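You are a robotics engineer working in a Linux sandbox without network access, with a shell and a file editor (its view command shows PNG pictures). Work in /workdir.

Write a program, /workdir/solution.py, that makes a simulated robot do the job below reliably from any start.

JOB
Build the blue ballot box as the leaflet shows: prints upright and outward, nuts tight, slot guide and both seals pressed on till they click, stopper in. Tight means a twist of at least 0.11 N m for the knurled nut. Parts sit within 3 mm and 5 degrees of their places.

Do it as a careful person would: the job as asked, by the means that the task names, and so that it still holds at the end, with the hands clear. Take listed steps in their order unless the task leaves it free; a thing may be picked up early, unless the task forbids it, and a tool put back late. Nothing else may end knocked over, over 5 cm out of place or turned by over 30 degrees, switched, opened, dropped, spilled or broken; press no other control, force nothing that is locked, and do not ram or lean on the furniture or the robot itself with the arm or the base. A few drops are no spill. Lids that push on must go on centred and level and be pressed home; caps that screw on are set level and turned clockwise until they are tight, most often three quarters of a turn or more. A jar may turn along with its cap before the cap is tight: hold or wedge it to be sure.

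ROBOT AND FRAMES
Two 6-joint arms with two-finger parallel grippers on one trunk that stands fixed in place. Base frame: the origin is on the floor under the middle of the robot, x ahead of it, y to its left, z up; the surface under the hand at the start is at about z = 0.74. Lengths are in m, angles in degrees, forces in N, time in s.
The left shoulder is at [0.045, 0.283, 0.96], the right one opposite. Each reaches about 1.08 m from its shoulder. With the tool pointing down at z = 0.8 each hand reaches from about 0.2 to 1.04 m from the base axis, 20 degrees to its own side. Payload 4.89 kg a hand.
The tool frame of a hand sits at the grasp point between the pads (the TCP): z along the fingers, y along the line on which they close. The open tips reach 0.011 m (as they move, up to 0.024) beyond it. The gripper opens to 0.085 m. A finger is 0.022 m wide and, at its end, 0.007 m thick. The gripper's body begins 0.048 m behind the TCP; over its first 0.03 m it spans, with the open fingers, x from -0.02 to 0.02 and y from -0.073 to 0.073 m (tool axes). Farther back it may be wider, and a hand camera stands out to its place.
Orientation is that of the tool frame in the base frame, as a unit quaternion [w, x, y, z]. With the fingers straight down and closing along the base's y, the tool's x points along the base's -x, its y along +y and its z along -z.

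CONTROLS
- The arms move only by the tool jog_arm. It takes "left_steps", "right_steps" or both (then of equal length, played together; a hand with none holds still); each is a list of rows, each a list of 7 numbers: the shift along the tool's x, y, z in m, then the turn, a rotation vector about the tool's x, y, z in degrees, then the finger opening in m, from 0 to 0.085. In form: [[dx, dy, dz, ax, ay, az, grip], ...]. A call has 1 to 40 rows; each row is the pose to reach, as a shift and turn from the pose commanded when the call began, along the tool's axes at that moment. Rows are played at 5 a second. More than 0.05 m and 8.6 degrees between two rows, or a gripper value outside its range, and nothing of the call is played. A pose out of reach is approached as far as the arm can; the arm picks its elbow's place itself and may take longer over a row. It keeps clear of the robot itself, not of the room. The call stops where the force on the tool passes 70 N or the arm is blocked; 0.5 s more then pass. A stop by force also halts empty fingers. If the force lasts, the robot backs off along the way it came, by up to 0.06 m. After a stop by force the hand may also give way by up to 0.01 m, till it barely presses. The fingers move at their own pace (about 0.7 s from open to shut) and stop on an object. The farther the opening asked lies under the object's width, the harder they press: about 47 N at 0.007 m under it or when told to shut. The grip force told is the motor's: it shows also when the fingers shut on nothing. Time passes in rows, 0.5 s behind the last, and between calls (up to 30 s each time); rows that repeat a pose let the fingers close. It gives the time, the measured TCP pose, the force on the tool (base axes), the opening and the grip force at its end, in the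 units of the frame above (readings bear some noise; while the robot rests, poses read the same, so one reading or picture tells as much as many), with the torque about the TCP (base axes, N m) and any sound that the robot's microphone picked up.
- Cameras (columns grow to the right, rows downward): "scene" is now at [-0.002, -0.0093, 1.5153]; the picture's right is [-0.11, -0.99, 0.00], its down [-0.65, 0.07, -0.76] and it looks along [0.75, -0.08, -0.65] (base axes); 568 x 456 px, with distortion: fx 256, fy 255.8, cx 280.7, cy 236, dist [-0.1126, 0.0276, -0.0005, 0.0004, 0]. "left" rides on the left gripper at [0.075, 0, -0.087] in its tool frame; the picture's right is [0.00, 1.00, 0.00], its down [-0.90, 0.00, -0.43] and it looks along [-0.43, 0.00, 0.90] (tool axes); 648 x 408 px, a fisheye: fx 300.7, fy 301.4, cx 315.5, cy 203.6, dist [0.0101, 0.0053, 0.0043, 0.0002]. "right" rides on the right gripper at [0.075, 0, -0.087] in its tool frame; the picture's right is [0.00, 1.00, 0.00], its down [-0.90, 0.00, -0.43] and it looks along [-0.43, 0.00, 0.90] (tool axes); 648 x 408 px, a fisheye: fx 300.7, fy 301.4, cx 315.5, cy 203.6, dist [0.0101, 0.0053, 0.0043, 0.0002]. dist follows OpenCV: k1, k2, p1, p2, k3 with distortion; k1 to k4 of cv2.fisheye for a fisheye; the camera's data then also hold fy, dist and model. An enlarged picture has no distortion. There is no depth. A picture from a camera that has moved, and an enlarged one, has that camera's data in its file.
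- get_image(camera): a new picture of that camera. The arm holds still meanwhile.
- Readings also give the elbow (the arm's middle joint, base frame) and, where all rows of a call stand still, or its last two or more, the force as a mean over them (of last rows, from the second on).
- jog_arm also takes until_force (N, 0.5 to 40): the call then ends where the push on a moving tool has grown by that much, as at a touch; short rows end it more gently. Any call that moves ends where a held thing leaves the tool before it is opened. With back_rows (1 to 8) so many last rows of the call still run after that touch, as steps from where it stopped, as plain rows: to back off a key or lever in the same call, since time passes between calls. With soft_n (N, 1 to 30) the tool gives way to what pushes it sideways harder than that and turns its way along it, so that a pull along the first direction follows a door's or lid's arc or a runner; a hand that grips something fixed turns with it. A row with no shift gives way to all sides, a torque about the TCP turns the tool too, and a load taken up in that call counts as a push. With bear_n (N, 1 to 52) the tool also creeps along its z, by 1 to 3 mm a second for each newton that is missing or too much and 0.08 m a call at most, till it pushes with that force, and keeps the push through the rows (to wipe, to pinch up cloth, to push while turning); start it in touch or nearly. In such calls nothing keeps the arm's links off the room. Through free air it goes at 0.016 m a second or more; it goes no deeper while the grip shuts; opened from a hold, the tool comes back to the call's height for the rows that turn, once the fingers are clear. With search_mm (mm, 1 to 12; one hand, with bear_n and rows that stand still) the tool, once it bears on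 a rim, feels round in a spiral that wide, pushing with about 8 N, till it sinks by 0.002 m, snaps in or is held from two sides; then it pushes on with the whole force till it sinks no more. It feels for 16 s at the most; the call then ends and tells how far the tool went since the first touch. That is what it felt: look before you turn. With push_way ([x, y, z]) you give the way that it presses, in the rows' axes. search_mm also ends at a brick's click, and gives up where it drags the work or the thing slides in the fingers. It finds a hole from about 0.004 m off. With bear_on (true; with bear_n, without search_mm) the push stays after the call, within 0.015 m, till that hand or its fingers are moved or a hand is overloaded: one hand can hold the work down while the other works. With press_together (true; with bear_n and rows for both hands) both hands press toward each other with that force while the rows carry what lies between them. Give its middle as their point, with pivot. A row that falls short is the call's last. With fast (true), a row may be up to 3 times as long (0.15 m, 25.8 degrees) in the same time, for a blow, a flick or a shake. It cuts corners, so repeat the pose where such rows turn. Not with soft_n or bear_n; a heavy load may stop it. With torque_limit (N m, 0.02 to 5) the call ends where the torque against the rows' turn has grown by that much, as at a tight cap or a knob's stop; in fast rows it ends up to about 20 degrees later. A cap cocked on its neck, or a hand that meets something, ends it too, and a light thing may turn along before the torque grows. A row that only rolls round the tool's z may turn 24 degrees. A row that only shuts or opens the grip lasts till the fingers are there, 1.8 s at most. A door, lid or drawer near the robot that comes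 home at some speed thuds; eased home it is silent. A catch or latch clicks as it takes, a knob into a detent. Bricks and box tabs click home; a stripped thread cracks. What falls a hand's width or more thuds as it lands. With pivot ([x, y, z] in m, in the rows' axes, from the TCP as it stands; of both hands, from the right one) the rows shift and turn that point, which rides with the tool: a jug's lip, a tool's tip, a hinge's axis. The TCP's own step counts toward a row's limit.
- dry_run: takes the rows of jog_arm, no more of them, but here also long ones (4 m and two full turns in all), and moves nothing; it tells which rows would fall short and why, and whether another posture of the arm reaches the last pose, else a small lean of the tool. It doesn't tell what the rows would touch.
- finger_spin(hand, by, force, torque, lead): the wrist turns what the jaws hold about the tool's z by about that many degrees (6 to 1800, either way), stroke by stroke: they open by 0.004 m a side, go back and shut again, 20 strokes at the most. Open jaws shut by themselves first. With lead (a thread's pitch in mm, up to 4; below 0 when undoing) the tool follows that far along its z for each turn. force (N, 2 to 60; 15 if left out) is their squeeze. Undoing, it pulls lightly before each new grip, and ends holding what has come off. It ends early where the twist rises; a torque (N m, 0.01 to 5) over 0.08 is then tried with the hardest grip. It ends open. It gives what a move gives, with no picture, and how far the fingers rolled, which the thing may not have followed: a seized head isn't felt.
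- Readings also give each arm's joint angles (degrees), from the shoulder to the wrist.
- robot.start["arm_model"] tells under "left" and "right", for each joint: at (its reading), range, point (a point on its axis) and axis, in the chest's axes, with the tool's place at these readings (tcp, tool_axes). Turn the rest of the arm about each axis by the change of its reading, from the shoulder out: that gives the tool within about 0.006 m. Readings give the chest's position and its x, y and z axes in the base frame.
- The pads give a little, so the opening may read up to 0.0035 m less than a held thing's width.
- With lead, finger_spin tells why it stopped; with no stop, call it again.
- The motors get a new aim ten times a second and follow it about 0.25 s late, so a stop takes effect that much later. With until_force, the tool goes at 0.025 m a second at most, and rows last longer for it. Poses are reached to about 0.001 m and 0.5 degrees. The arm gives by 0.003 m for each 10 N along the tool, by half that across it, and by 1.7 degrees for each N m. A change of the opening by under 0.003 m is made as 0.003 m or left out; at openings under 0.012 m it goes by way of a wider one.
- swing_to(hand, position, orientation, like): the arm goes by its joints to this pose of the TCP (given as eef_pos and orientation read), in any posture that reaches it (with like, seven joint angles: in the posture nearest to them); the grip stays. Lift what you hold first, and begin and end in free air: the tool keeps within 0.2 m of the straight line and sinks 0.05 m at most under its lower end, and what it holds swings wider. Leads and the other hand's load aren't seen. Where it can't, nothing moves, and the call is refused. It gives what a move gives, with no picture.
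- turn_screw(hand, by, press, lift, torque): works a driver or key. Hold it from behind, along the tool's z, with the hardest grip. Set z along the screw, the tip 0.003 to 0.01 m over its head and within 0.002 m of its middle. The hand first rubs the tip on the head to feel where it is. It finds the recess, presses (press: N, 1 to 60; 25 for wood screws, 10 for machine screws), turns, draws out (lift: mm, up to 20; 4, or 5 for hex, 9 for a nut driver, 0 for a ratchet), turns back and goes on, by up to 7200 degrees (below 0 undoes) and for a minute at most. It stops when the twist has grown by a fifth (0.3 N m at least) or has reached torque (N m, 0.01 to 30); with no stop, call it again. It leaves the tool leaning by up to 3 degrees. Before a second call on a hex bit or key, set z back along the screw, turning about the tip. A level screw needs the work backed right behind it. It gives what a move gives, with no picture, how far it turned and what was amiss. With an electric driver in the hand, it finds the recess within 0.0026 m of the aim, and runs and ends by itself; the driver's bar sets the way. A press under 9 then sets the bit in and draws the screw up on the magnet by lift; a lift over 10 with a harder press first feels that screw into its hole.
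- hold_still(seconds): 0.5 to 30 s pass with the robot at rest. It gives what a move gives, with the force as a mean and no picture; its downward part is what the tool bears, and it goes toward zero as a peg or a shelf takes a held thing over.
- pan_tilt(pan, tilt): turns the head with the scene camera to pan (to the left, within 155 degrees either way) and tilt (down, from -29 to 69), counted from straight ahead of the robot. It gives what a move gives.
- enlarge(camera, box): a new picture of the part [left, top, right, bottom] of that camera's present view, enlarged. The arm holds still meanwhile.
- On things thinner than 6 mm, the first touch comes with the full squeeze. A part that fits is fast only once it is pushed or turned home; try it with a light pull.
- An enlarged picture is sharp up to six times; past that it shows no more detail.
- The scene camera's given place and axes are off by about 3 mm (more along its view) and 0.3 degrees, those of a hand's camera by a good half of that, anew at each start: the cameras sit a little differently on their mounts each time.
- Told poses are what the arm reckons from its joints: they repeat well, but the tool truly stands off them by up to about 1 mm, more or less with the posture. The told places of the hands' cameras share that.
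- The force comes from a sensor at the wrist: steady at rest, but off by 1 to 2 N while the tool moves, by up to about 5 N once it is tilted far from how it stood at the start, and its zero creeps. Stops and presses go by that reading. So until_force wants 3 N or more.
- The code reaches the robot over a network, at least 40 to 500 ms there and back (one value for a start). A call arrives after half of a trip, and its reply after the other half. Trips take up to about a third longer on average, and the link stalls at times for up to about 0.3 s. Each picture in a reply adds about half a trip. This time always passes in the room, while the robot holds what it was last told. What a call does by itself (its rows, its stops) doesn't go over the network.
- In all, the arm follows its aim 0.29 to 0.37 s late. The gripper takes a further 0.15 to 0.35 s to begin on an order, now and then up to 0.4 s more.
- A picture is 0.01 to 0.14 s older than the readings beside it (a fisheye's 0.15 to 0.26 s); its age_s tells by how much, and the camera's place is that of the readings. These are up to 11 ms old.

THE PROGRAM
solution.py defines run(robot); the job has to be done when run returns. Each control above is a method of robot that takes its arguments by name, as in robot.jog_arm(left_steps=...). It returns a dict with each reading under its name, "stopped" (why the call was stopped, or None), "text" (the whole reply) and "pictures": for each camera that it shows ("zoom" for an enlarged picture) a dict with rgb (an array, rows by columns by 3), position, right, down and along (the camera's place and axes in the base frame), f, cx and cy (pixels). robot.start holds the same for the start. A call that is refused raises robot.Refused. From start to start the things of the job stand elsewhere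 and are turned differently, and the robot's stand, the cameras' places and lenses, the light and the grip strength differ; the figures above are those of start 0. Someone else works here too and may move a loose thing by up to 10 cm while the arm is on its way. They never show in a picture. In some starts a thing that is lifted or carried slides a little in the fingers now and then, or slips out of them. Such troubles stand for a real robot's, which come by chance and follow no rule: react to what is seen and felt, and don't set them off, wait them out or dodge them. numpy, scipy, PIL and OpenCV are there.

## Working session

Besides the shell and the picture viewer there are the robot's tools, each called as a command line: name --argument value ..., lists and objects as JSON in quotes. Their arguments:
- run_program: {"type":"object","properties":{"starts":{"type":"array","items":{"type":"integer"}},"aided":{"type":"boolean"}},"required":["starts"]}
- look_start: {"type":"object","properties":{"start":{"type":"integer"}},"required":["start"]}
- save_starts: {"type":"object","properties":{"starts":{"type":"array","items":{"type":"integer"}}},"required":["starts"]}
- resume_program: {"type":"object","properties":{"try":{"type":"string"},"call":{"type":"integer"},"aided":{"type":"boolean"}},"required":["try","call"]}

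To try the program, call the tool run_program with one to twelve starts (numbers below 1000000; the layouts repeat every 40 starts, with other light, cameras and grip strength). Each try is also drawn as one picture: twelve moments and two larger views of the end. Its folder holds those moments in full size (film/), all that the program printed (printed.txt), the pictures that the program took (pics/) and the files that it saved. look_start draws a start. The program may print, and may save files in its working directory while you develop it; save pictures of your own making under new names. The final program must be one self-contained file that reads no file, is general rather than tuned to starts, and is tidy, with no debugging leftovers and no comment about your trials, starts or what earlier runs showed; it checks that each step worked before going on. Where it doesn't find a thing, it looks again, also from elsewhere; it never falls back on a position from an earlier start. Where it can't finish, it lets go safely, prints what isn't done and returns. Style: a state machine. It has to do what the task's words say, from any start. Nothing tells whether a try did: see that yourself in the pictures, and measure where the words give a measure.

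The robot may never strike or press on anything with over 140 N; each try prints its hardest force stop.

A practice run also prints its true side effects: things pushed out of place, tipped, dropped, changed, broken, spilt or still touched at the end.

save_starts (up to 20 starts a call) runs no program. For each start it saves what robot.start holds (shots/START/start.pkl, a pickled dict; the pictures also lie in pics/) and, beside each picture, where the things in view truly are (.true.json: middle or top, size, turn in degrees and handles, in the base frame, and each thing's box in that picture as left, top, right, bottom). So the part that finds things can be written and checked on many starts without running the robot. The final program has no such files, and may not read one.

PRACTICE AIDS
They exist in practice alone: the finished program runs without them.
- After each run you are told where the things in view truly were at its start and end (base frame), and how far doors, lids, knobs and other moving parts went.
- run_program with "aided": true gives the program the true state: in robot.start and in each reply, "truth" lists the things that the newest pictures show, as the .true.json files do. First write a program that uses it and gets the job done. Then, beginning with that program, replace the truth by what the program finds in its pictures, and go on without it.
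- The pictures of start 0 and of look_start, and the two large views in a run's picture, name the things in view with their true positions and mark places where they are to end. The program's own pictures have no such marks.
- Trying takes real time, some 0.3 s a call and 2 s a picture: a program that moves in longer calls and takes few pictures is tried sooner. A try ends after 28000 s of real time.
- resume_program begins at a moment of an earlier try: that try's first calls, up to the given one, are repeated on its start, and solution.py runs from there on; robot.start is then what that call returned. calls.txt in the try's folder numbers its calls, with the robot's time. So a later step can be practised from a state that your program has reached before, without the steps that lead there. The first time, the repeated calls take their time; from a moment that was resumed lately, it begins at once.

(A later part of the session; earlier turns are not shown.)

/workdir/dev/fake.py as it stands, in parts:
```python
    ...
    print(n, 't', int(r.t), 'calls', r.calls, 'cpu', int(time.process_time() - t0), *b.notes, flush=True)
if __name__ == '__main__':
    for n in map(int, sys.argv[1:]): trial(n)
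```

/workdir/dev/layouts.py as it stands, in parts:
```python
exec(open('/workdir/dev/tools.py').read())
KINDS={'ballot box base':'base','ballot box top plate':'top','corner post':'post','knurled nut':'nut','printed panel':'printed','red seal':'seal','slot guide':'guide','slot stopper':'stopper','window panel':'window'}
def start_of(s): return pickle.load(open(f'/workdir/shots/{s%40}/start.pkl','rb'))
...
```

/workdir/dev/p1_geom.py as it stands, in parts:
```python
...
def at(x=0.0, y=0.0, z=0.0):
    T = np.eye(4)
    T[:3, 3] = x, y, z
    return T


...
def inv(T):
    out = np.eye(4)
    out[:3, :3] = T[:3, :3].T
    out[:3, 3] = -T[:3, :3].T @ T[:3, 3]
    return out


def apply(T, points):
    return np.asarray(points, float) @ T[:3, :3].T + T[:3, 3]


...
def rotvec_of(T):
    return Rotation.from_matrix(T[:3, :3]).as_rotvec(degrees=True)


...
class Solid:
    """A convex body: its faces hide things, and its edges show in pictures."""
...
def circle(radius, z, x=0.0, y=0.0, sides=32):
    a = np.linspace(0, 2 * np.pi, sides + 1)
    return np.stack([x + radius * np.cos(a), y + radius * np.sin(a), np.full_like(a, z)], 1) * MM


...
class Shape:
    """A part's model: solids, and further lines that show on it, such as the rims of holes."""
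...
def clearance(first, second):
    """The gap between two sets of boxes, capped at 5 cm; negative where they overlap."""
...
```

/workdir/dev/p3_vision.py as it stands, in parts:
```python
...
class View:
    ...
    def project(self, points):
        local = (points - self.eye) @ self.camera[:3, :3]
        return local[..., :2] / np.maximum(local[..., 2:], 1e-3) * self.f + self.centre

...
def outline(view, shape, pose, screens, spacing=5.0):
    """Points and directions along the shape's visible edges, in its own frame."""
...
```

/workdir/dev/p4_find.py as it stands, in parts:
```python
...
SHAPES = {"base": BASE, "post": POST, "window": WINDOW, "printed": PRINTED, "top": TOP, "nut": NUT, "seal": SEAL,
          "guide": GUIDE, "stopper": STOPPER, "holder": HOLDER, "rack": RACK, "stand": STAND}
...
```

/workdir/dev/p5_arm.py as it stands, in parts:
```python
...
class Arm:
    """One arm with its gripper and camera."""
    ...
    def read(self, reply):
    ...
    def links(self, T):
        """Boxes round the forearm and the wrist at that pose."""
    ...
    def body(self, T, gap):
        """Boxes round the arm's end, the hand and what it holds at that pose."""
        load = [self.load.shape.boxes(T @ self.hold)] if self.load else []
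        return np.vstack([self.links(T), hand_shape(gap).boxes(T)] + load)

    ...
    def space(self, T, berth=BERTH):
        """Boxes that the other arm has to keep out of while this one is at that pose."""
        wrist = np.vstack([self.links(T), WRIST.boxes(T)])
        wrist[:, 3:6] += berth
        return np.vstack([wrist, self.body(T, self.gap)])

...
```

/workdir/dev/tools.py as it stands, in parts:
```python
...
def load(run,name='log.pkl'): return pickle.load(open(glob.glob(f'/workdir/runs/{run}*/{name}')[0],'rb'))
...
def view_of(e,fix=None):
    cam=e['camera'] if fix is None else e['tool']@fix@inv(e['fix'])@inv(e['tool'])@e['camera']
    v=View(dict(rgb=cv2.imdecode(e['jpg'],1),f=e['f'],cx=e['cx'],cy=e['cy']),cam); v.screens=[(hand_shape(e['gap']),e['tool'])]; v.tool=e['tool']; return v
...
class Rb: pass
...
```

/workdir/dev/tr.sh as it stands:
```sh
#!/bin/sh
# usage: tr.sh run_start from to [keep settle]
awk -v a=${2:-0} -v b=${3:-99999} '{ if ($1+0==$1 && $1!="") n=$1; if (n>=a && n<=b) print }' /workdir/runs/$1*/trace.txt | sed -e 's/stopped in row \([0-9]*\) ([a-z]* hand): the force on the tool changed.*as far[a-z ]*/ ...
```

```bash
cd /workdir && dev/tr.sh 022_start8 0 400 | grep -v "take ->\|^ [a-z]" | awk '!/touch row/ || !(p ~ /touch row/) {print} {p=$0}' | head -150
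```

```text
 0 0.0 == SURVEY wall 0 cpu 0
 3 4.8 calibrate -> left 0.91 [-0. -0.4 -0.3] [-0.2 -0. 0.1]
 13 18.3 calibrate -> right 0.94 [0. 1.1 -1.9] [0.1 0. -0.1]
 24 30.3 survey -> edge 0.592 missing []
 24 30.3 == MAKE_ROOM wall 98 cpu 24
 24 30.3 == POSTS wall 98 cpu 24
 24 30.3 take right post at 0.6849 0.0638 0.7499 yaw 0.53 lean 0.07 tilt 0
 26 56.1 see v12 post [0.92] [0.3 -0.2 0.1] [-0. -0. 0.3]
 31 68.6 see v13 base [0.9] [-0.1 0.2 -0.2] [0.1 0. -0.2]
 32 68.6 see v14 other [0.89] [0. 0.3 -0.4] [0.3 -0.1 0. ]
 38 85.8 ! right touch row 14 [0. 0.5 0.5] z 0.8579 gap 0.0221
 38 85.8 insert -> [-0.1 -0.7 -0.2] [0.1 -0.1 -0.1] f [0. 0.5 0.5]
 41 89.3 see v15 post [0.92] [-0.3 -0.8 0.1] [-0. -0. 0.]
 41 89.3 == POSTS wall 155 cpu 29
 41 89.3 take right post at 0.6838 0.1200 0.7500 yaw 0.79 lean 0.16 tilt 0
 43 92.9 see v16 post [0.92] [0.9 -0.4 -0. ] [-0. -0. 0.]
 48 106.9 see v17 base [0.89] [-0. -0.5 0.1] [-0.1 -0.1 0.2]
 49 106.9 see v18 other [0.91] [-0.4 0.2 -0.6] [-0. -0.1 0. ]
 55 123.9 insert -> [-0.3 -0.7 -0.5] [-0.2 -0.1 0.1] f [-0.8 0.3 3.8]
 58 127.9 see v19 post [0.91] [-0.1 -0.1 -0. ] [0. 0. 0.2]
 58 127.9 == POSTS wall 202 cpu 35
 58 127.9 take right post at 0.6828 0.1759 0.7501 yaw 0.75 lean 0.14 tilt 0
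 60 133.6 see v20 post [0.92] [0.7 -0.5 -0.2] [-0. -0.1 0.1]
 65 147.5 see v21 base [0.94] [-0. 0.1 0. ] [-0. -0. 0.1]
 66 147.5 see v22 other [0.9] [-0.1 -0.2 -0.1] [-0.2 -0. -0.1]
 70 161.7 ! right touch row 11 [-0.5 0.3 0.7] z 0.8580 gap 0.0221
 70 161.7 insert -> [-0.5 0. 0. ] [-0.2 0.2 -0. ] f [-0.5 0.3 0.7]
 73 165.2 see v23 post [0.93] [-0.4 0.8 0.3] [0.1 0. 0. ]
 73 165.2 == POSTS wall 249 cpu 40
 73 165.2 take right post at 0.6822 0.2319 0.7500 yaw 0.91 lean 0.09 tilt 9
 75 170.3 see v24 post [0.95] [0.6 -0.4 -0.1] [0. -0. -0.1]
 80 183.9 see v25 base [0.98] [0.2 0.3 -0.2] [0.1 -0. -0.1]
 81 183.9 see v26 other [0.92] [-0.2 -0.2 -0.4] [0.1 -0.1 0.1]
 85 198.2 insert -> [0.2 -0.7 0. ] [-0.1 -0.1 0.4] f [-1.1 -0.9 5.2]
 88 201.9 see v27 post [0.95] [-0. -0.7 0. ] [-0.1 -0. 0.4]
 88 201.9 == POSTS wall 295 cpu 45
 88 201.9 == PANELS wall 295 cpu 45
 88 201.9 take left window at 0.8088 0.0800 0.7483 yaw -91.29 lean 0.09 tilt 40
 90 207.4 see v28 window [0.88] [0.1 0.6 -0.3] [-0. 0.1 0. ]
 96 221.0 see v29 other [0.95] [-0.3 -1.2 0.2] [0. -0.3 0.4]
 98 225.3 see v30 other [0.89] [0.4 0. 0. ] [-0. 0.3 -0. ]
 105 241.1 see v31 base [0.99] [-0.1 0.1 0.1] [-0. -0. 0.]
 106 241.1 see v32 other [0.82] [0. 0.3 -0. ] [-0.2 0. 0.2]
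 108 245.2 see v33 base [0.8] [-0.2 0.6 -0.4] [0. 0.1 0. ]
 108 245.2 see v33 other [0.77, 0.77] [0.3 -0. -0.2] [-0. -0. 0.]
 114 260.5 ! right touch row 7 [-0.5 0.1 0.4] z 0.8635 gap 0.0026
 114 260.5 insert -> [0.2 -0.3 0.4] [-0.2 -0. 0.2] f [-0.5 0.1 0.4]
 117 264.1 see v34 window [0.99] [0.2 -0.2 -0.2] [0. 0. 0.1]
 117 264.1 == RACK wall 379 cpu 50
 117 264.1 == PANELS wall 379 cpu 50
 117 264.1 take left window at 0.8448 0.0792 0.7483 yaw -91.29 lean 0.09 tilt 40
 119 266.6 see v35 window [0.66, 0.66] [2.1 0.5 -0. ] [-0. -0. 1.7]
 125 280.2 see v36 other [0.54, 0.95] [0.3 -1. -13.8] [0.1 0.1 0.2]
 127 286.1 see v37 other [0.97] [0.5 0. -0. ] [-0. 0.2 -0. ]
 134 301.9 see v38 base [0.95] [-0.4 -0.5 0. ] [-0. 0.1 -0.1]
 135 301.9 see v39 other [0.6, 0.6] [-0. -0.1 -0. ] [-0. 0. -0.1]
 138 307.9 see v40 base [0.97] [-0.2 1.1 0.2] [0.1 0.1 0.1]
 138 307.9 see v40 other [0.62, 0.94] [-0.1 0. -6.1] [0.1 0.6 0. ]
 140 310.7 see v41 other [0.83] [-0. -0.1 -0. ] [0.3 -0. -0.1]
 142 312.2 see v42 base [0.97] [-0.2 1.2 0.1] [0. 0.1 0. ]
 142 312.2 see v42 other [0.93] [0.3 -0. -0.1] [-0. -0. 0.]
 148 326.6 ! right touch row 7 [0. 0.3 0.4] z 0.8690 gap 0.0026
 148 326.6 insert -> [0.3 -0. 0.5] [0.2 -0.1 -0.1] f [0. 0.3 0.4]
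 151 330.2 see v43 window [0.96] [0.7 -0.1 -0.1] [0. 0. -0.1]
 151 330.2 == RACK wall 473 cpu 57
 151 330.2 == PANELS wall 473 cpu 57
 151 330.2 take left printed at 0.8808 0.0784 0.7482 yaw -91.29 lean 0.09 tilt 40
 153 333.4 see v44 printed [0.95] [1.1 0.5 -0.1] [0. -0. 1.]
 159 348.2 see v45 other [0.98] [-0.3 -0.8 0. ] [-0. -0.1 -0. ]
 161 352.6 see v46 other [0.95] [0. 0. 0.] [-0. 0.2 0.1]
 170 372.3 see v47 base [0.98] [-0.3 0. 0.2] [-0.1 0. 0.1]
 171 372.3 see v48 other [0.96] [-0.2 0. 0. ] [0. 0.1 0. ]
 173 377.7 see v49 base [0.98] [-0.4 0.5 -1. ] [-0. 0.1 0.1]
 173 377.7 see v49 other [0.94] [-0.1 -0.7 0.6] [-0. 0. 0.]
 179 392.3 ! right touch row 7 [-0.3 0.3 0.5] z 0.8631 gap 0.0026
 179 392.3 insert -> [-0.3 -0.8 1.1] [-0. 0.3 -0.2] f [-0.3 0.3 0.5]
 182 395.6 see v50 printed [1.0] [0.1 -0.5 0.1] [0. 0. -0.2]
 182 395.6 == RACK wall 560 cpu 62
 182 395.6 == PANELS wall 560 cpu 62
 182 395.6 take left printed at 0.9168 0.0776 0.7482 yaw -91.29 lean 0.09 tilt 40
 184 400.0 see v51 printed [0.73, 0.77] [1.2 0.5 -0.2] [-0. -0. 1.]
 190 416.1 see v52 other [0.95] [0.1 0. 0.4] [0.1 -0.2 -0.2]
 192 420.4 see v53 other [0.74, 0.74] [0.4 -0. -0. ] [-0. 0.1 -0.1]
 199 434.7 see v54 base [0.89] [0.4 1.6 0.2] [0.2 0.1 -0.3]
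 200 434.7 see v55 other [0.97] [-0.2 0. -0. ] [-0. -0.2 -0.3]
 202 439.9 see v56 base [0.79] [-0.8 -0.9 -0.3] [-0.1 -0. 0.3]
 202 439.9 see v56 other [0.85] [0.1 0.6 0.6] [0. -0. 0.]
 208 454.8 ! right touch row 7 [-0.2 0.5 0.7] z 0.8618 gap 0.0026
 208 454.8 insert -> [0.6 -0.3 0.7] [-0.2 -0.3 0.2] f [-0.2 0.5 0.7]
 211 458.3 see v57 printed [1.0] [0.4 -0.1 -0.1] [-0. -0.1 0.1]
 211 458.3 == RACK wall 648 cpu 68
 211 458.3 == PANELS wall 648 cpu 68
 211 458.3 == TOP wall 648 cpu 68
 212 463.2 take right top at 0.9322 -0.4281 0.7398 yaw -95.88 lean 0.04 tilt 0
 215 470.0 see v58 top [0.92] [-0.7 -0.4 -0.5] [-0. -0. 0.]
 221 487.0 see v59 base [0.5, 0.57] [-14.2 -8.3 0. ] [0. -0. 7.7]
 221 487.0 TROUBLE the base has been moved | update < align < fit < fit_next < step
 221 487.0 == RECOVER wall 672 cpu 70
 222 490.1 == TOP wall 674 cpu 70
 224 492.1 see v60 base [0.47, 0.47] [0.4 -0.3 0. ] [-0. 0. 0.1]
 226 495.5 see v61 other [0.72, 0.67] [-0.4 -2.2 -4.6] [0.8 1.7 0.3]
 228 498.5 see v62 other [0.85] [-0. 2. 4.2] [-0.7 1.5 -0.3]
 230 500.7 see v63 other [0.89] [0.4 -0.1 0.1] [-0. 0.3 -0.1]
 232 505.5 ! right touch row 9 [-0.1 0.7 -1.2] z 0.9340 gap 0.0089
 248 531.3 TROUBLE the top sticks on its way down | insert < fit < fit_next < step
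 248 531.3 == RECOVER wall 735 cpu 74
 249 534.1 == TOP wall 739 cpu 74
 251 536.5 see v64 base [0.57, 0.78] [12.9 8.9 0. ] [-0. 0. -8.8]
 251 536.5 TROUBLE the base has been moved | update < align < fit < fit_next < step
 251 536.5 == RECOVER wall 743 cpu 75
 252 539.9 == TOP wall 746 cpu 75
 254 541.9 see v65 base [0.63, 0.77] [-16.9 -5.8 0. ] [0. -0. 7.1]
 254 541.9 TROUBLE the base has been moved | update < align < fit < fit_next < step
 254 541.9 == RECOVER wall 750 cpu 76
 255 545.3 == TOP wall 752 cpu 76
 257 547.2 see v66 base [0.6, 0.63] [-0.2 0. -0. ] [0. 0. -0.8]
 259 550.6 see v67 other [0.26, 0.51] [-1.2 9.1 16.8] [0.5 1. 2.4]
 261 553.7 see v68 other [0.53, 0.54] [-0.1 0.6 1. ] [-0.8 0.2 0.7]
 265 560.6 ! right touch row 4 [-6.4 2.7 0.5] z 0.9219 gap 0.0089
 305 613.0 TROUBLE the top doesn't find its opening | insert < fit < fit_next < step
 305 613.0 == RECOVER wall 869 cpu 80
 306 615.8 == TOP wall 870 cpu 80
 308 618.2 see v69 base [0.43, 0.47] [4.9 -3.3 0. ] [-0. -0. 2.1]
 310 621.6 see v70 other [0.52, 0.5] [-0.3 -1.6 -1.4] [-1. 0.2 -0.7]
 312 624.5 see v71 other [0.51, 0.48] [-0.8 0.4 0.4] [-0.3 0.9 0.2]
 316 631.3 ! right touch row 4 [-5.8 1.8 0.9] z 0.9226 gap 0.0089
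 357 684.2 TROUBLE the top doesn't find its opening | insert < fit < fit_next < step
 357 684.2 == GIVE_UP wall 984 cpu 84
 358 687.0 set_down 0.8920 -0.3950 0.7400 yaw 91.28 lean 0.00
 360 690.8 see v72 other [0.41, 0.83] [1.3 -8. -16.8] [1.6 1.6 -2.6]
 362 697.0 ! right touch row 10 [-1.2 -0.2 0.6] z 0.7828 gap 0.0089
 365 704.3 end wall 1000 cpu 86
```

```bash
cd /workdir && dev/tr.sh 022_start7 0 400 | grep -v "take ->" | awk '!/touch row/ || !(p ~ /touch row/) {print} {p=$0}' | head -150; dev/tr.sh 022_start39 0 24
```

```text
 0 0.0 == SURVEY wall 0 cpu 0
 3 4.8 calibrate -> left 0.92 [1.1 1.9 -3.4] [-0. -0. -0.]
 13 18.8 calibrate -> right 0.95 [2.3 0.8 -3.3] [-0. -0. 0.]
 24 31.5 survey -> edge 0.591 missing []
 base 0.8922 -0.0922 0.7396 yaw 94.75 lean 0.08
 top 0.9541 -0.4070 0.7398 yaw 1.45 lean 0.11
 rack 0.8633 0.1628 0.7399 yaw -74.59 lean 0.04
 post 0.6943 0.1160 0.7499 yaw -1.71 lean 0.06
 post 0.6960 0.1719 0.7498 yaw -1.73 lean 0.05
 post 0.6904 0.0042 0.7502 yaw -1.86 lean 0.10
 post 0.6925 0.0600 0.7499 yaw -1.93 lean 0.07
 guide 0.7069 -0.1560 0.7399 yaw 136.61 lean 0.01
 stopper 0.7811 -0.4545 0.7470 yaw 110.30 lean 4.30
 stand 0.7801 -0.4549 0.7400 yaw 110.22 lean 0.01
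 seal 0.6814 -0.5266 0.7400 yaw 90.01 lean 0.00
 seal 0.8064 -0.3569 0.7399 yaw 156.82 lean 0.00
 nut 0.7324 -0.2740 0.7399 yaw -0.00 lean 0.00
 nut 0.7441 -0.3323 0.7399 yaw 0.00 lean 0.00
 nut 0.8399 -0.2880 0.7400 yaw -0.00 lean 0.00
 nut 0.6908 -0.0753 0.7401 yaw 0.00 lean 0.00
 window 0.8113 0.1485 0.7480 yaw -74.59 lean 0.04
 window 0.8460 0.1581 0.7479 yaw -74.59 lean 0.04
 printed 0.8807 0.1676 0.7479 yaw -74.59 lean 0.04
 printed 0.9154 0.1772 0.7479 yaw -74.59 lean 0.04
 holder 0.6881 0.0867 0.7400 yaw -92.19 lean 0.01
 24 31.5 == MAKE_ROOM wall 103 cpu 27
 24 31.5 take right nut at 0.6908 -0.0753 0.7401 yaw 0.00 lean 0.00 tilt 0
 26 61.6 see v12 nut [0.91] [0.4 -0. -0.6] [-0. 0. 0.]
 29 70.0 set_down 0.6410 -0.0700 0.7400 yaw 0.00 lean 0.00
 31 71.6 see v13 other [0.78, 0.78] [0.5 0.2 -0.1] [-0.4 -0. -0. ]
 33 77.2 ! right touch row 10 [-0.3 -0.3 0. ] z 0.7678 gap 0.0184
 35 80.8 == MAKE_ROOM wall 142 cpu 31
 35 80.8 take right guide at 0.7069 -0.1560 0.7399 yaw 136.61 lean 0.01 tilt 0
 37 85.5 see v14 guide [0.96] [0.7 0.3 -0.5] [0. 0. 0.4]
 40 94.0 set_down 0.6660 -0.5950 0.7400 yaw 136.61 lean 0.00
 42 98.4 see v15 other [0.82] [0.5 -0.3 0. ] [0.2 0.2 0.1]
 44 103.7 ! right touch row 10 [0.1 0. -0.3] z 0.7727 gap 0.028
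 46 107.3 == MAKE_ROOM wall 167 cpu 33
 46 107.3 slide base [-96. -48. 0.] [0. 0. 0.]
 46 107.3 take right base at 0.8922 -0.0922 0.7396 yaw 94.75 lean 0.08 tilt 10
 49 115.3 see v16 base [0.84] [1.4 -0.3 0. ] [-0. -0.1 -0. ]
 56 131.3 see v17 base [0.91] [0.2 1.7 -0.1] [-0.1 -0. 0.4]
 56 131.3 slide -> [1.2 2.1 -0.1] [-0. -0.1 0.5]
 56 131.3 == MAKE_ROOM wall 190 cpu 35
 56 131.3 == POSTS wall 190 cpu 36
 56 131.3 take right post at 0.6904 0.0042 0.7502 yaw -1.86 lean 0.10 tilt 0
 58 135.5 see v18 post [0.92] [0.5 -0.7 0.1] [-0.1 -0.2 0.1]
 63 149.9 see v19 base [0.93] [-0.9 0.1 -0.2] [0. 0.1 -0.2]
 64 149.9 see v20 other [0.91] [0.8 -0.4 -0.3] [0.2 0.1 -0.1]
 70 167.4 ! right touch row 14 [-1.3 0.1 -0.4] z 0.8576 gap 0.0221
 70 167.4 insert -> [0.8 0.1 0.7] [0.1 -0.1 0.3] f [-1.3 0.1 -0.4]
 73 171.0 see v21 post [0.94] [0.8 0.2 0.8] [0. 0.1 0. ]
 73 171.0 == POSTS wall 239 cpu 41
 73 171.0 take right post at 0.6925 0.0600 0.7499 yaw -1.93 lean 0.07 tilt 0
 75 174.3 see v22 post [0.92] [-0.4 0. 0.5] [0. 0.1 0.2]
 80 188.2 see v23 base [0.98] [-0.5 -0.1 0.3] [-0. 0.1 0.1]
 81 188.2 see v24 other [0.91] [-0.3 0.4 -0.3] [-0.2 0.1 -0.2]
 87 206.1 ! right touch row 14 [-0.3 0.3 -0.5] z 0.8588 gap 0.0221
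 87 206.1 insert -> [0.4 -0.1 0.7] [-0.3 -0.1 -0.2] f [-0.3 0.3 -0.5]
 90 209.7 see v25 post [0.93] [0.2 -0.5 0.6] [0. 0. -0.1]
 90 209.7 == POSTS wall 288 cpu 46
 90 209.7 take right post at 0.6943 0.1160 0.7499 yaw -1.71 lean 0.06 tilt 0
 92 214.3 see v26 post [0.92] [-0.6 0.3 0.6] [-0. 0.1 -0. ]
 97 228.0 see v27 base [0.98] [-0.1 0.5 -0.2] [-0. 0.1 0.1]
 98 228.0 see v28 other [0.9] [-0. -0.5 -0.3] [-0.3 0. -0.1]
 102 242.3 ! right touch row 10 [-1.1 0.7 0.4] z 0.8599 gap 0.0221
 102 242.3 insert -> [0.4 0.4 0.6] [-0. -0.1 -0.2] f [-1.1 0.7 0.4]
 105 245.9 see v29 post [0.92] [0.4 0.6 0.5] [0.1 0.1 -0.2]
 105 245.9 == POSTS wall 333 cpu 51
 105 245.9 take right post at 0.6960 0.1719 0.7498 yaw -1.73 lean 0.05 tilt 10
 107 250.9 see v30 post [0.95] [-0.4 0. 0.3] [0. 0.1 -0.1]
 112 264.3 see v31 base [0.89] [0. -0.4 0.1] [0. 0. -0.]
 113 264.3 see v32 other [0.92] [0. -0.1 0.3] [0.3 0.2 0.1]
 117 278.3 ! right touch row 11 [-0.7 0.8 -0.1] z 0.8611 gap 0.0221
 117 278.3 insert -> [0.4 0.7 1.1] [0.1 0.2 0.3] f [-0.7 0.8 -0.1]
 120 281.9 see v33 post [0.95] [0.2 0.5 0.6] [0.1 0. 0.4]
 120 281.9 == POSTS wall 377 cpu 56
 120 281.9 == PANELS wall 377 cpu 56
 120 281.9 take left window at 0.8113 0.1485 0.7480 yaw -74.59 lean 0.04 tilt 39
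 122 287.0 see v34 window [0.9] [-0.1 0.6 -0.1] [-0.1 -0.1 0.2]
 128 300.2 see v35 other [0.93] [-0.2 -0.7 0. ] [-0. -0.2 0.1]
 130 304.7 see v36 other [0.89] [0.6 -0. -0. ] [0. 0.1 -0.1]
 137 320.1 see v37 base [0.99] [0.1 0.2 0.2] [0. -0. -0.]
 138 320.1 see v38 other [0.84] [0. -0.3 -0. ] [0.2 0. 0. ]
 140 324.0 see v39 base [0.78] [0.5 0.4 -0.4] [0. -0.1 -0.1]
 140 324.0 see v39 other [0.98] [0.1 0. -0.1] [0. -0. 0.]
 145 337.8 ! right touch row 7 [-0.6 0.2 -0.1] z 0.8630 gap 0.0029
 145 337.8 insert -> [0.4 0.1 0.3] [0.4 -0. 0.1] f [-0.6 0.2 -0.1]
 148 341.4 see v40 window [0.97] [-0.7 -0.2 -0.2] [0. -0. -0.1]
 148 341.4 == RACK wall 461 cpu 60
 148 341.4 == PANELS wall 461 cpu 60
 148 341.4 take left window at 0.8460 0.1581 0.7479 yaw -74.59 lean 0.04 tilt 39
 150 344.1 see v41 window [0.89] [-0.3 0.4 0.1] [-0. -0. -0.1]
 156 357.6 see v42 other [0.97] [0.1 0.4 -0.1] [-0.1 0.1 0.1]
 158 362.1 see v43 other [0.9] [0.9 -0. -0. ] [0. 0. 0.]
 165 377.7 see v44 base [0.93] [-0.4 -0.3 0.1] [-0. 0. -0.1]
 166 377.7 see v45 other [0.86] [0. -0.4 0. ] [-0.2 -0. -0.1]
 168 382.7 see v46 base [0.96] [1. 0.6 -0.7] [0.1 -0.1 0.1]
 168 382.7 see v46 other [0.89] [-0.3 -0. 0.4] [0. -0. 0.]
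 172 394.9 ! right touch row 7 [-0.6 0. -0.4] z 0.8620 gap 0.0029
 172 394.9 insert -> [-0.2 -0.2 0.5] [-0.2 -0.2 -0.1] f [-0.6 0. -0.4]
 175 398.2 see v47 window [0.98] [0.2 0.2 -0.1] [-0. 0. -0.1]
 175 398.2 == RACK wall 533 cpu 64
 175 398.2 == PANELS wall 533 cpu 64
 175 398.2 take left printed at 0.8807 0.1676 0.7479 yaw -74.59 lean 0.04 tilt 39
 177 402.1 see v48 printed [0.84] [-0.4 0.2 -0.1] [-0. -0. 0.]
 183 416.6 see v49 other [0.95] [0.4 0.1 0.1] [-0.1 0. -0.6]
 185 421.0 see v50 other [0.96] [0.5 -0. 0. ] [0. 0.1 -0.1]
 194 440.0 see v51 base [0.91] [1.4 1.7 -0.1] [0.1 -0. 0.1]
 195 440.0 see v52 other [0.96] [-0.2 -0. 0. ] [0. -0.3 0.2]
 196 445.4 TROUBLE the left hand can't get there | play < arrive < travel < go < side_look < align < fit < fit_next < step
 196 445.4 == RECOVER wall 591 cpu 67
 197 446.4 TROUBLE the right hand can't get there | play < arrive < shift < draw_back < recover < step
 197 446.4 == RECOVER wall 592 cpu 67
 198 447.5 TROUBLE the right hand can't get there | play < arrive < shift < draw_back < recover < step
 198 447.5 == RECOVER wall 594 cpu 67
 199 448.5 TROUBLE the right hand can't get there | play < arrive < shift < draw_back < recover < step
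 199 448.5 == RECOVER wall 595 cpu 67
 200 449.5 TROUBLE the right hand can't get there | play < arrive < shift < draw_back < recover < step
 200 449.5 == RECOVER wall 596 cpu 67
 201 450.5 TROUBLE the right hand can't get there | play < arrive < shift < draw_back < recover < step
 201 450.5 == GIVE_UP wall 597 cpu 67
 202 451.5 set_down 0.9160 -0.1950 0.7400 yaw 95.00 lean 0.00
 204 456.2 see v53 other [0.98] [-0.2 -0. 0. ] [0. -0. 0.]
 206 460.7 ! right touch row 10 [-1.4 -0.1 -0.1] z 0.8525 gap 0.0029
 210 473.1 end wall 620 cpu 68
 0 0.0 == SURVEY wall 0 cpu 0
 3 4.2 calibrate -> left 0.93 [-2. 0.3 -0.3] [-0.1 0. 0.1]
 13 18.1 calibrate -> right 0.91 [1.3 -0.3 -0. ] [0.1 0. -0. ]
 24 30.4 survey -> edge 0.592 missing ['rack']
 base 0.8504 -0.0445 0.7400 yaw 1.07 lean 0.07
 top 0.8657 -0.4341 0.7404 yaw 93.06 lean 0.05
 post 0.6738 0.1029 0.7499 yaw -2.13 lean 0.06
 post 0.6797 0.2703 0.7500 yaw -1.88 lean 0.07
 post 0.6758 0.1587 0.7498 yaw -1.93 lean 0.06
 post 0.6778 0.2146 0.7500 yaw -1.92 lean 0.10
 guide 0.7274 -0.2506 0.7404 yaw 159.87 lean 0.01
 stopper 0.7723 -0.6746 0.7405 yaw 106.22 lean 0.40
 stand 0.7393 -0.4963 0.7400 yaw 90.11 lean 0.01
 seal 0.6340 -0.5303 0.7400 yaw 113.25 lean 0.01
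 seal 0.6092 -0.2028 0.7402 yaw 90.00 lean 0.00
 nut 0.8216 -0.1968 0.7399 yaw 0.00 lean 0.00
 nut 0.7245 -0.3686 0.7400 yaw -0.00 lean 0.00
 nut 0.6545 -0.4068 0.7400 yaw 0.00 lean 0.00
 nut 0.6974 -0.1030 0.7399 yaw 0.00 lean 0.00
 holder 0.6710 0.1858 0.7400 yaw 88.02 lean 0.04
 24 30.4 search rack
```

```bash
cd /workdir && cat > dev/lv.py <<'E'
exec(open('/workdir/dev/tools.py').read())
import functools
@functools.lru_cache(8)
def log_of(run): return load(run)
def case(run,i,k=0):
    e=log_of(run)[i]; f=e['fits'][k]; v=view_of(e); v.camera=f['camera']
    shape=Shape([Solid(p) for p in f['solids']],f['lines']); screens=[(SHAPES[n],T) for n,T in f['screens']]
    return v,shape,f,screens
def overlay(v,shape,poses,screens,gain=1.4,size=None,crop=False):
    im=np.clip(v.rgb[...,::-1]*gain,0,255).astype(np.uint8); uvs=[]
    for T,col in zip(poses,[(0,255,0),(0,0,255),(255,255,0)]):
        if T is None: continue
        uv=v.project(apply(T,outline(v,shape,T,screens,6)[0])); uvs.append(uv)
        for u,w in uv: cv2.circle(im,(int(u*16),int(w*16)),16,col,-1,cv2.LINE_AA,4)
    if crop:
        a=np.vstack(uvs); o=np.maximum(a.min(0)-25,0).astype(int); h=(a.max(0)+25).astype(int); im=im[o[1]:h[1],o[0]:h[0]]
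    if size: s=size/max(im.shape[:2]); im=cv2.resize(im,None,fx=s,fy=s,interpolation=cv2.INTER_AREA if s<1 else cv2.INTER_CUBIC)
    return im
def tile(ims,cols,name='/tmp/m.png',labels=None):
    h=max(i.shape[0] for i in ims); w=max(i.shape[1] for i in ims); rows=-(-len(ims)//cols); out=np.zeros((h*rows,w*cols,3),np.uint8)
    for k,im in enumerate(ims):
        y,x=h*(k//cols),w*(k%cols); out[y:y+im.shape[0],x:x+im.shape[1]]=im
        if labels: cv2.putText(out,labels[k],(x+4,y+18),0,0.6,(0,255,255),2)
    cv2.imwrite(name,out)
def diff(A, B): return '%s %s' % (np.round((A - B)[:3, 3] * 1000, 1), np.round(rotvec_of(A @ inv(B)), 1))
if __name__=='__main__' and len(sys.argv)>1 and sys.argv[0].endswith('lv.py'):
    ims=[];lab=[]
    for a in sys.argv[1:]:
        run,i,*k=a.split(':'); e=log_of(run)[int(i)]
        if not e['fits'] or k==['r']: im=np.clip(view_of(e).rgb[...,::-1]*1.4,0,255).astype(np.uint8); ims.append(cv2.resize(im,(600,600*im.shape[0]//im.shape[1])))
        else:
            v,shape,f,scr=case(run,int(i),int(k[0]) if k else 0); ims.append(overlay(v,shape,[f['seen'],f['prior']],scr,size=600))
        lab.append(a[-12:])
    tile(ims,min(3,len(ims)),labels=lab)
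E
python3 dev/lv.py 022_start36:27 022_start36:55 022_start36:132 022_start8:59 022_start8:35 022_start8:67
```

```text
(no output)
```

View /tmp/m.png

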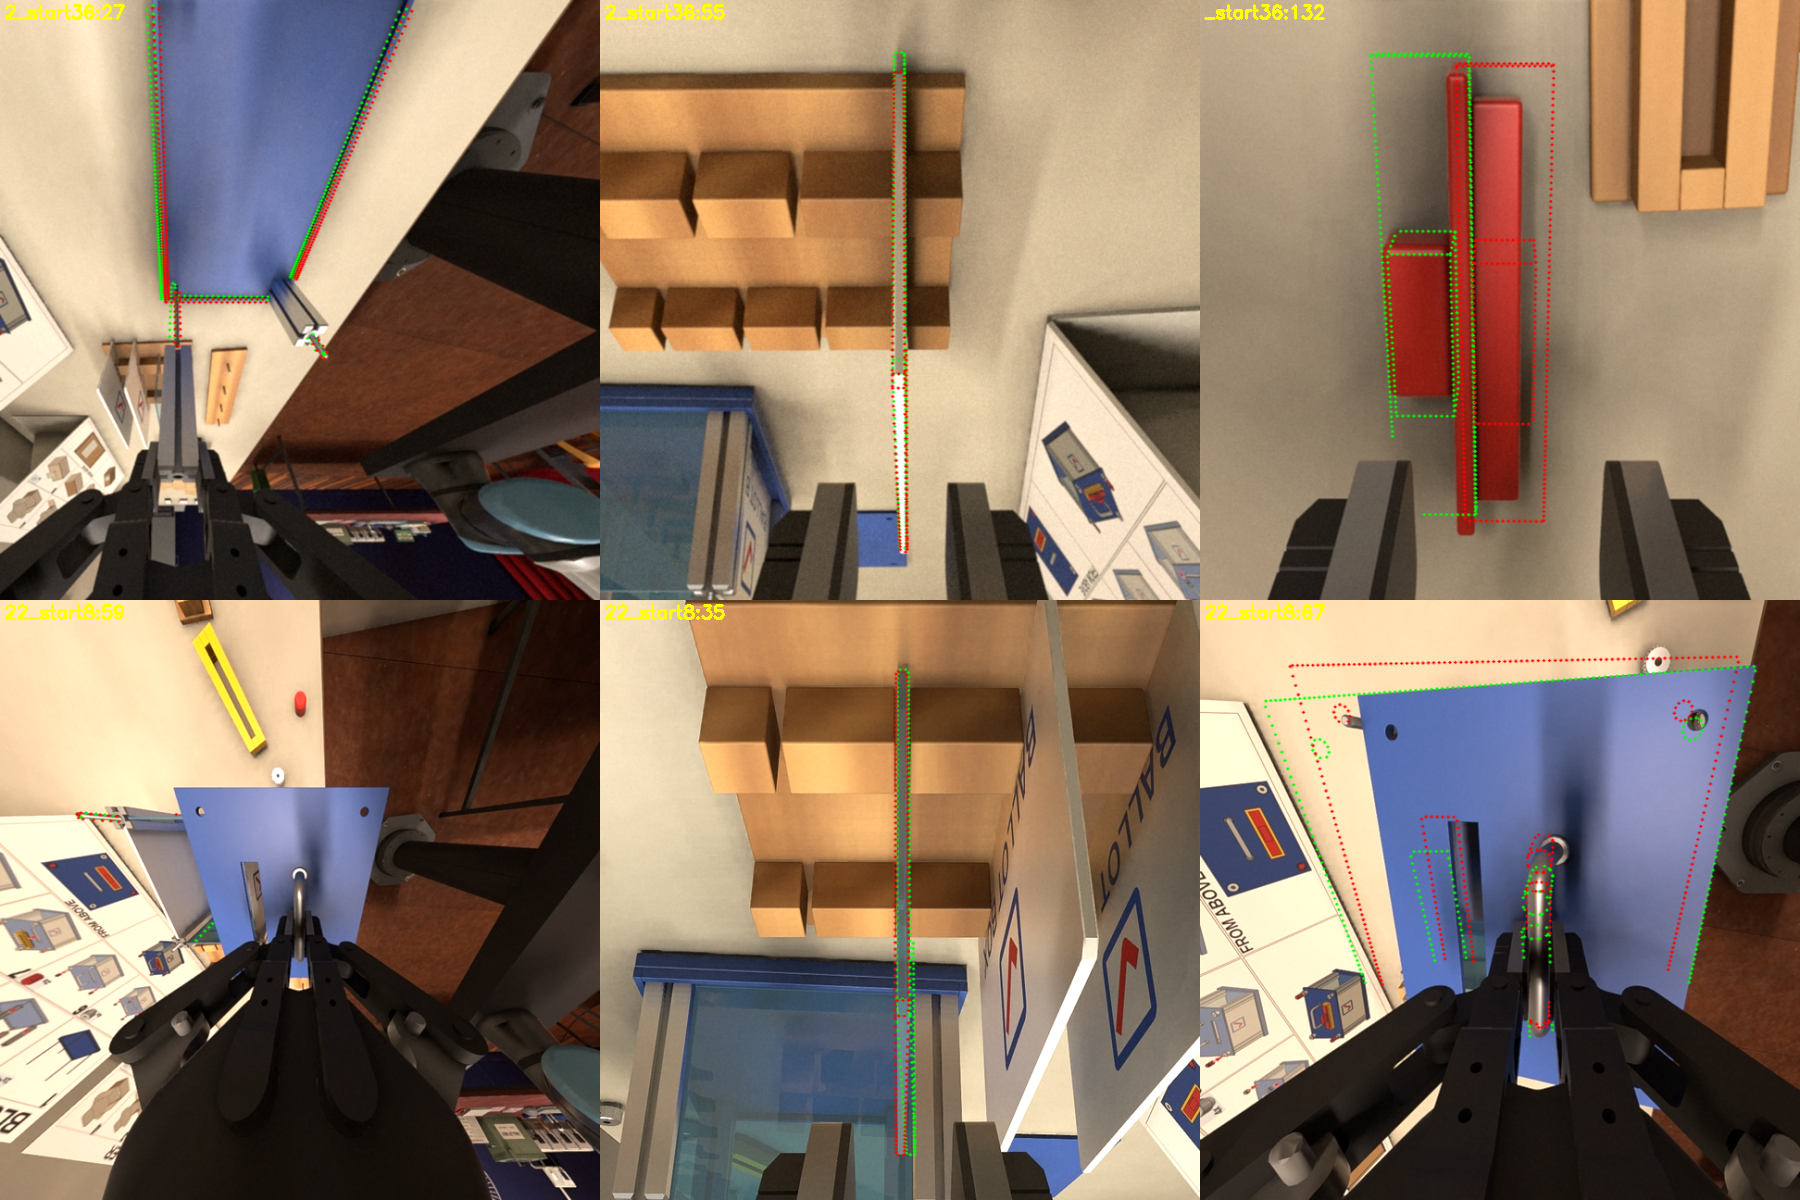

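```bash
cd /workdir && python3 - <<'E'
import re
t=open('runs/022_start7/texts.txt').read()
for n in (196,197):
    i=t.index('\n%d jog'%n); j=t.index('\n%d '%(n+1),i); print(t[i:j])
E
python3 dev/lv.py 022_start39:1 022_start39:2 022_start39:3 022_start39:4 022_start36:7 022_start36:134
```

```text
196 jog_arm {'left_steps': (18, [-0.3722, 0.0233, 0.3066, -60.8189, -3.9268, -66.3722, 0.013])}
clock: 445.4
left_eef_pos: [0.6241, -0.1239, 1.0538]
left_orientation: [0.379, 0.019, 0.925, 0.004]
left_contact_force: [1.0, -0.5, -1.2]
left_wrist_torque: [0.08, -0.03, 0.08]
left_finger_gap: 0.0128
left_grasp_force: 0.0
left_joint angles: [42.4, 30.7, 0.0, 83.1, 150.1, 117.9, 30.8]
left_elbow: [0.216, 0.2681, 1.325]
left hand out of reach, approached as far as the arm can: row 16 (row 16: the arm would meet the other arm; short by 0.009 m and 2.0 degrees)
right_eef_pos: [0.8586, -0.1051, 0.9836]
right_orientation: [0.0, 0.676, 0.737, -0.003]
right_contact_force: [-0.6, -0.4, -1.7]
right_wrist_torque: [0.08, -0.08, 0.0]
right_finger_gap: 0.0029
right_grasp_force: 32.9
right_joint angles: [12.6, 57.7, 0.0, 26.5, 84.0, 90.2, 97.7]
right_elbow: [0.4089, -0.335, 1.1867]
left joints allow a turn about the tool's z of: [200.0, -140.0]
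chest position: [0.0001, -0.0001, 0.96]
chest axes: [[1.0, -0.0001, 0.0], [0.0001, 1.0, 0.0001], [0.0, -0.0001, 1.0]]
head pan, tilt: [-11.4, 35.3]


197 jog_arm {'right_steps': (4, [0.0, -0.0, -0.0164, -0.0, -0.0, 0.0, 0.0])}
clock: 446.4
left_eef_pos: [0.624, -0.1237, 1.0538]
left_orientation: [0.379, 0.02, 0.925, 0.003]
left_contact_force: [1.0, -0.5, -1.3]
left_wrist_torque: [0.07, -0.03, 0.06]
left_finger_gap: 0.0128
left_grasp_force: 0.0
left_joint angles: [42.4, 30.7, 0.0, 83.2, 150.2, 117.8, 30.6]
left_elbow: [0.216, 0.269, 1.325]
right_eef_pos: [0.8587, -0.1049, 0.9837]
right_orientation: [0.0, 0.676, 0.737, -0.003]
right_contact_force: [-0.9, 0.0, -1.6]
right_wrist_torque: [0.03, -0.12, 0.0]
right_finger_gap: 0.0029
right_grasp_force: 32.8
right_joint angles: [12.6, 57.7, 0.0, 26.5, 84.0, 90.2, 97.7]
right_elbow: [0.4089, -0.335, 1.1867]
right hand out of reach, approached as far as the arm can: row 1 (row 1: the arm would meet the other arm; short by 0.008 m and 0.0 degrees)
right joints allow a turn about the tool's z of: [70.0, -270.0]
chest position: [0.0001, -0.0, 0.96]
chest axes: [[1.0, 0.0, 0.0], [0.0, 1.0, 0.0], [0.0, 0.0, 1.0]]
head pan, tilt: [-11.4, 35.3]
```

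View /tmp/m.png

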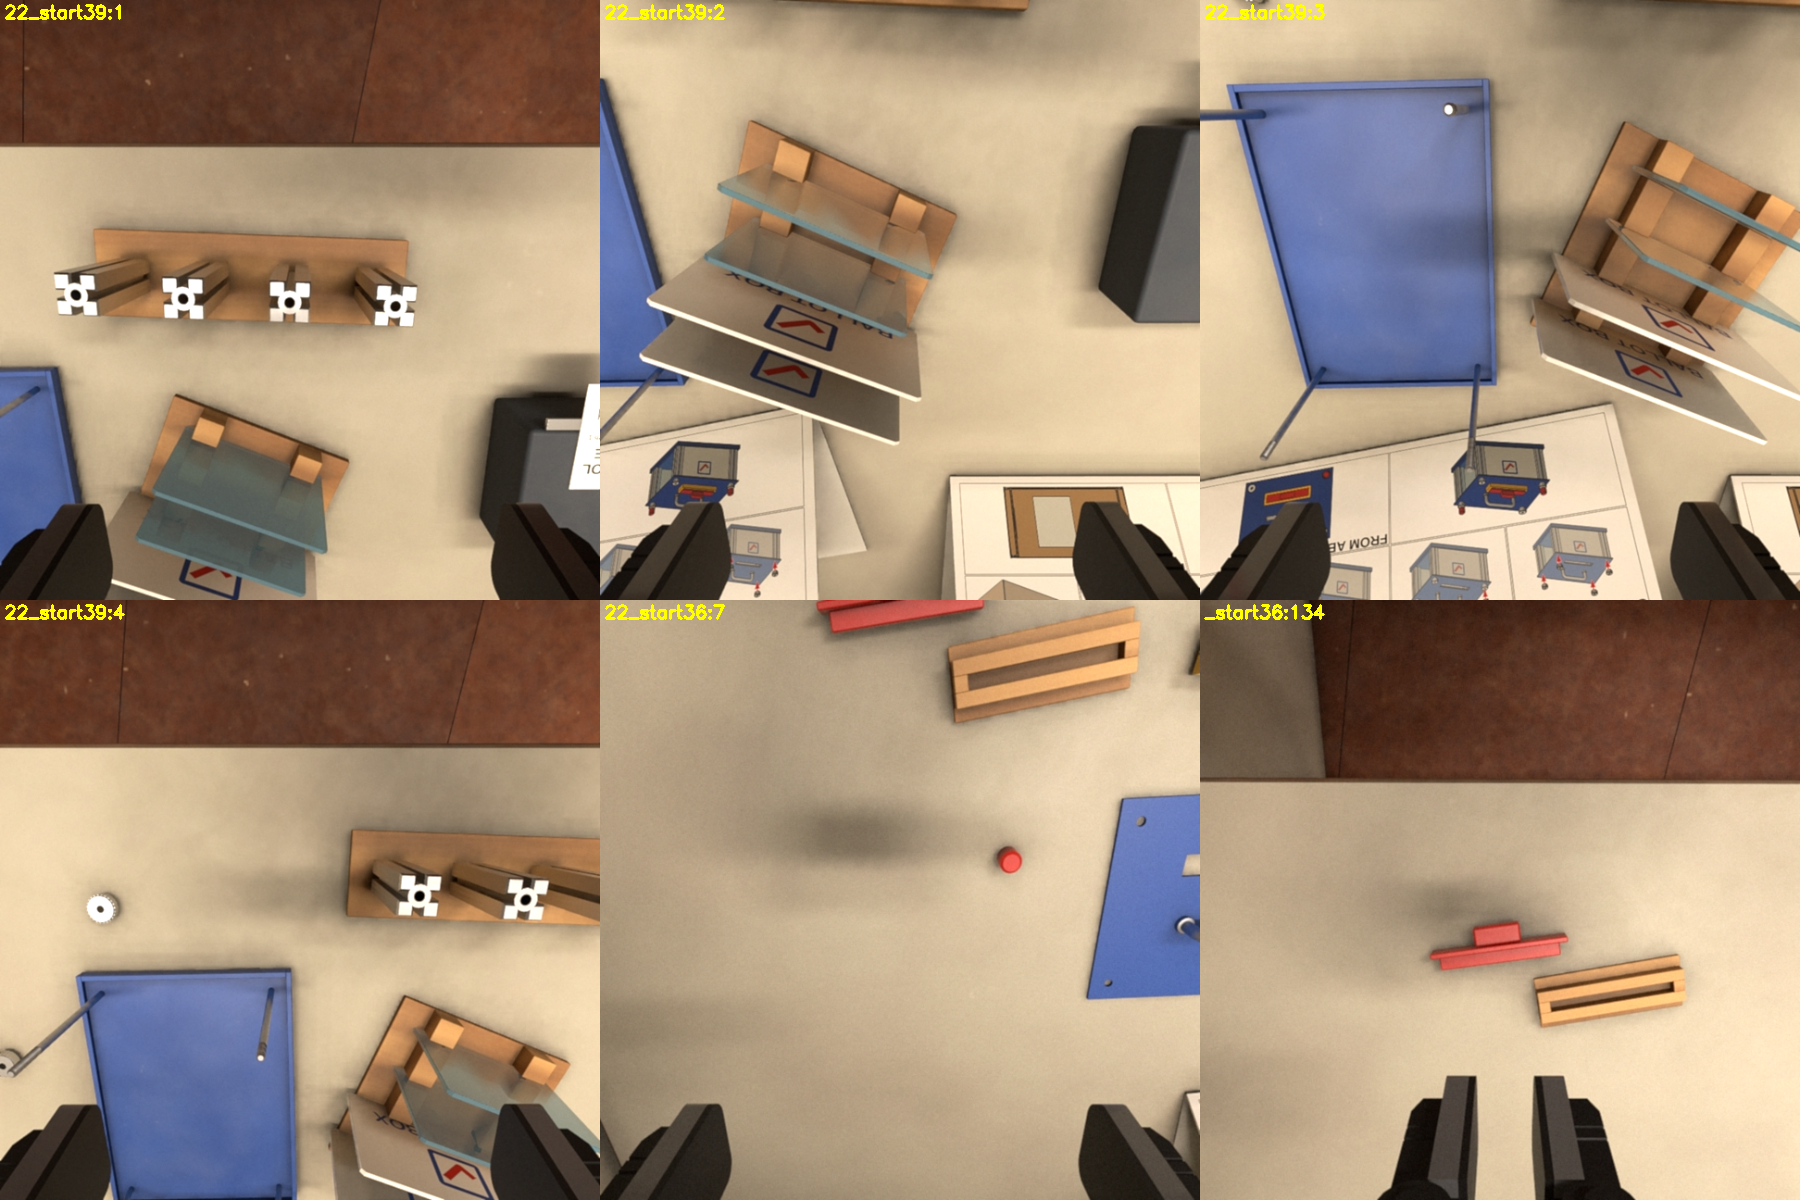

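```bash
cd /workdir && export OMP_NUM_THREADS=1 && cat > /tmp/f2.py <<'E'
exec(open('/workdir/dev/layouts.py').read())
Rb.start=start_of(7); L=Arm(Rb,'left'); R=Arm(Rb,'right')
print(L.shoulder,R.shoulder); m=Rb.start['arm_model']['right']
for k in m: print(k, np.round(m[k],3).tolist())
def P(p,q):
    T=at(*p); T[:3,:3]=Rotation.from_quat(q[1:]+q[:1]).as_matrix(); return T
Tl=P([0.6241, -0.1239, 1.0538],[0.379, 0.019, 0.925, 0.004]); Tr=P([0.8586, -0.1051, 0.9836],[0.0, 0.676, 0.737, -0.003])
for a,T in((L,Tl),(R,Tr)):
    for b in a.links(T): h=b[3]-b[4]; print(a.name,b[:3]-h*b[6:9],b[:3]+h*b[6:9])
R.gap=0.003
print(np.round(1000*np.array([[clearance(x[None],y[None]) for y in R.space(Tr)[:7]] for x in L.body(Tl,0.013)])))
E
python3 /tmp/f2.py
```

```text
[0.0601 0.42   0.96  ] [ 0.0601 -0.42    0.96  ]
at [-5.51, 19.31, 0.0, 87.98, 107.28, 90.01, -5.53]
range [[-170.0, 170.0], [-95.0, 112.0], [0.0, 0.0], [2.0, 164.0], [-66.0, 273.0], [-170.0, 170.0], [-175.0, 175.0]]
point [[0.06, -0.42, 0.0], [0.073, -0.283, 0.0], [0.073, -0.283, 0.0], [0.2, -0.426, 0.401], [0.573, -0.462, 0.285], [0.585, -0.336, 0.285], [0.685, -0.346, 0.185]]
axis [[0.0, 0.0, 1.0], [0.096, 0.995, 0.0], [0.0, 0.0, 0.0], [0.096, 0.995, 0.0], [-0.096, -0.995, 0.0], [-0.995, 0.096, 0.0], [-0.0, -0.0, -1.0]]Traceback (most recent call last):
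  File "/tmp/f2.py", line 4, in <module>
    for k in m: print(k, np.round(m[k],3).tolist())
                         ~~~~~~~~^^^^^^^^
    return _wrapfunc(a, 'round', decimals=decimals, out=out)
    return _wrapit(obj, method, *args, **kwds)
    result = getattr(arr, method)(*args, **kwds)
numpy._core._exceptions._UFuncOutputCastingError: Cannot cast ufunc 'multiply' output from dtype('float64') to dtype('bool') with casting rule 'same_kind'
```

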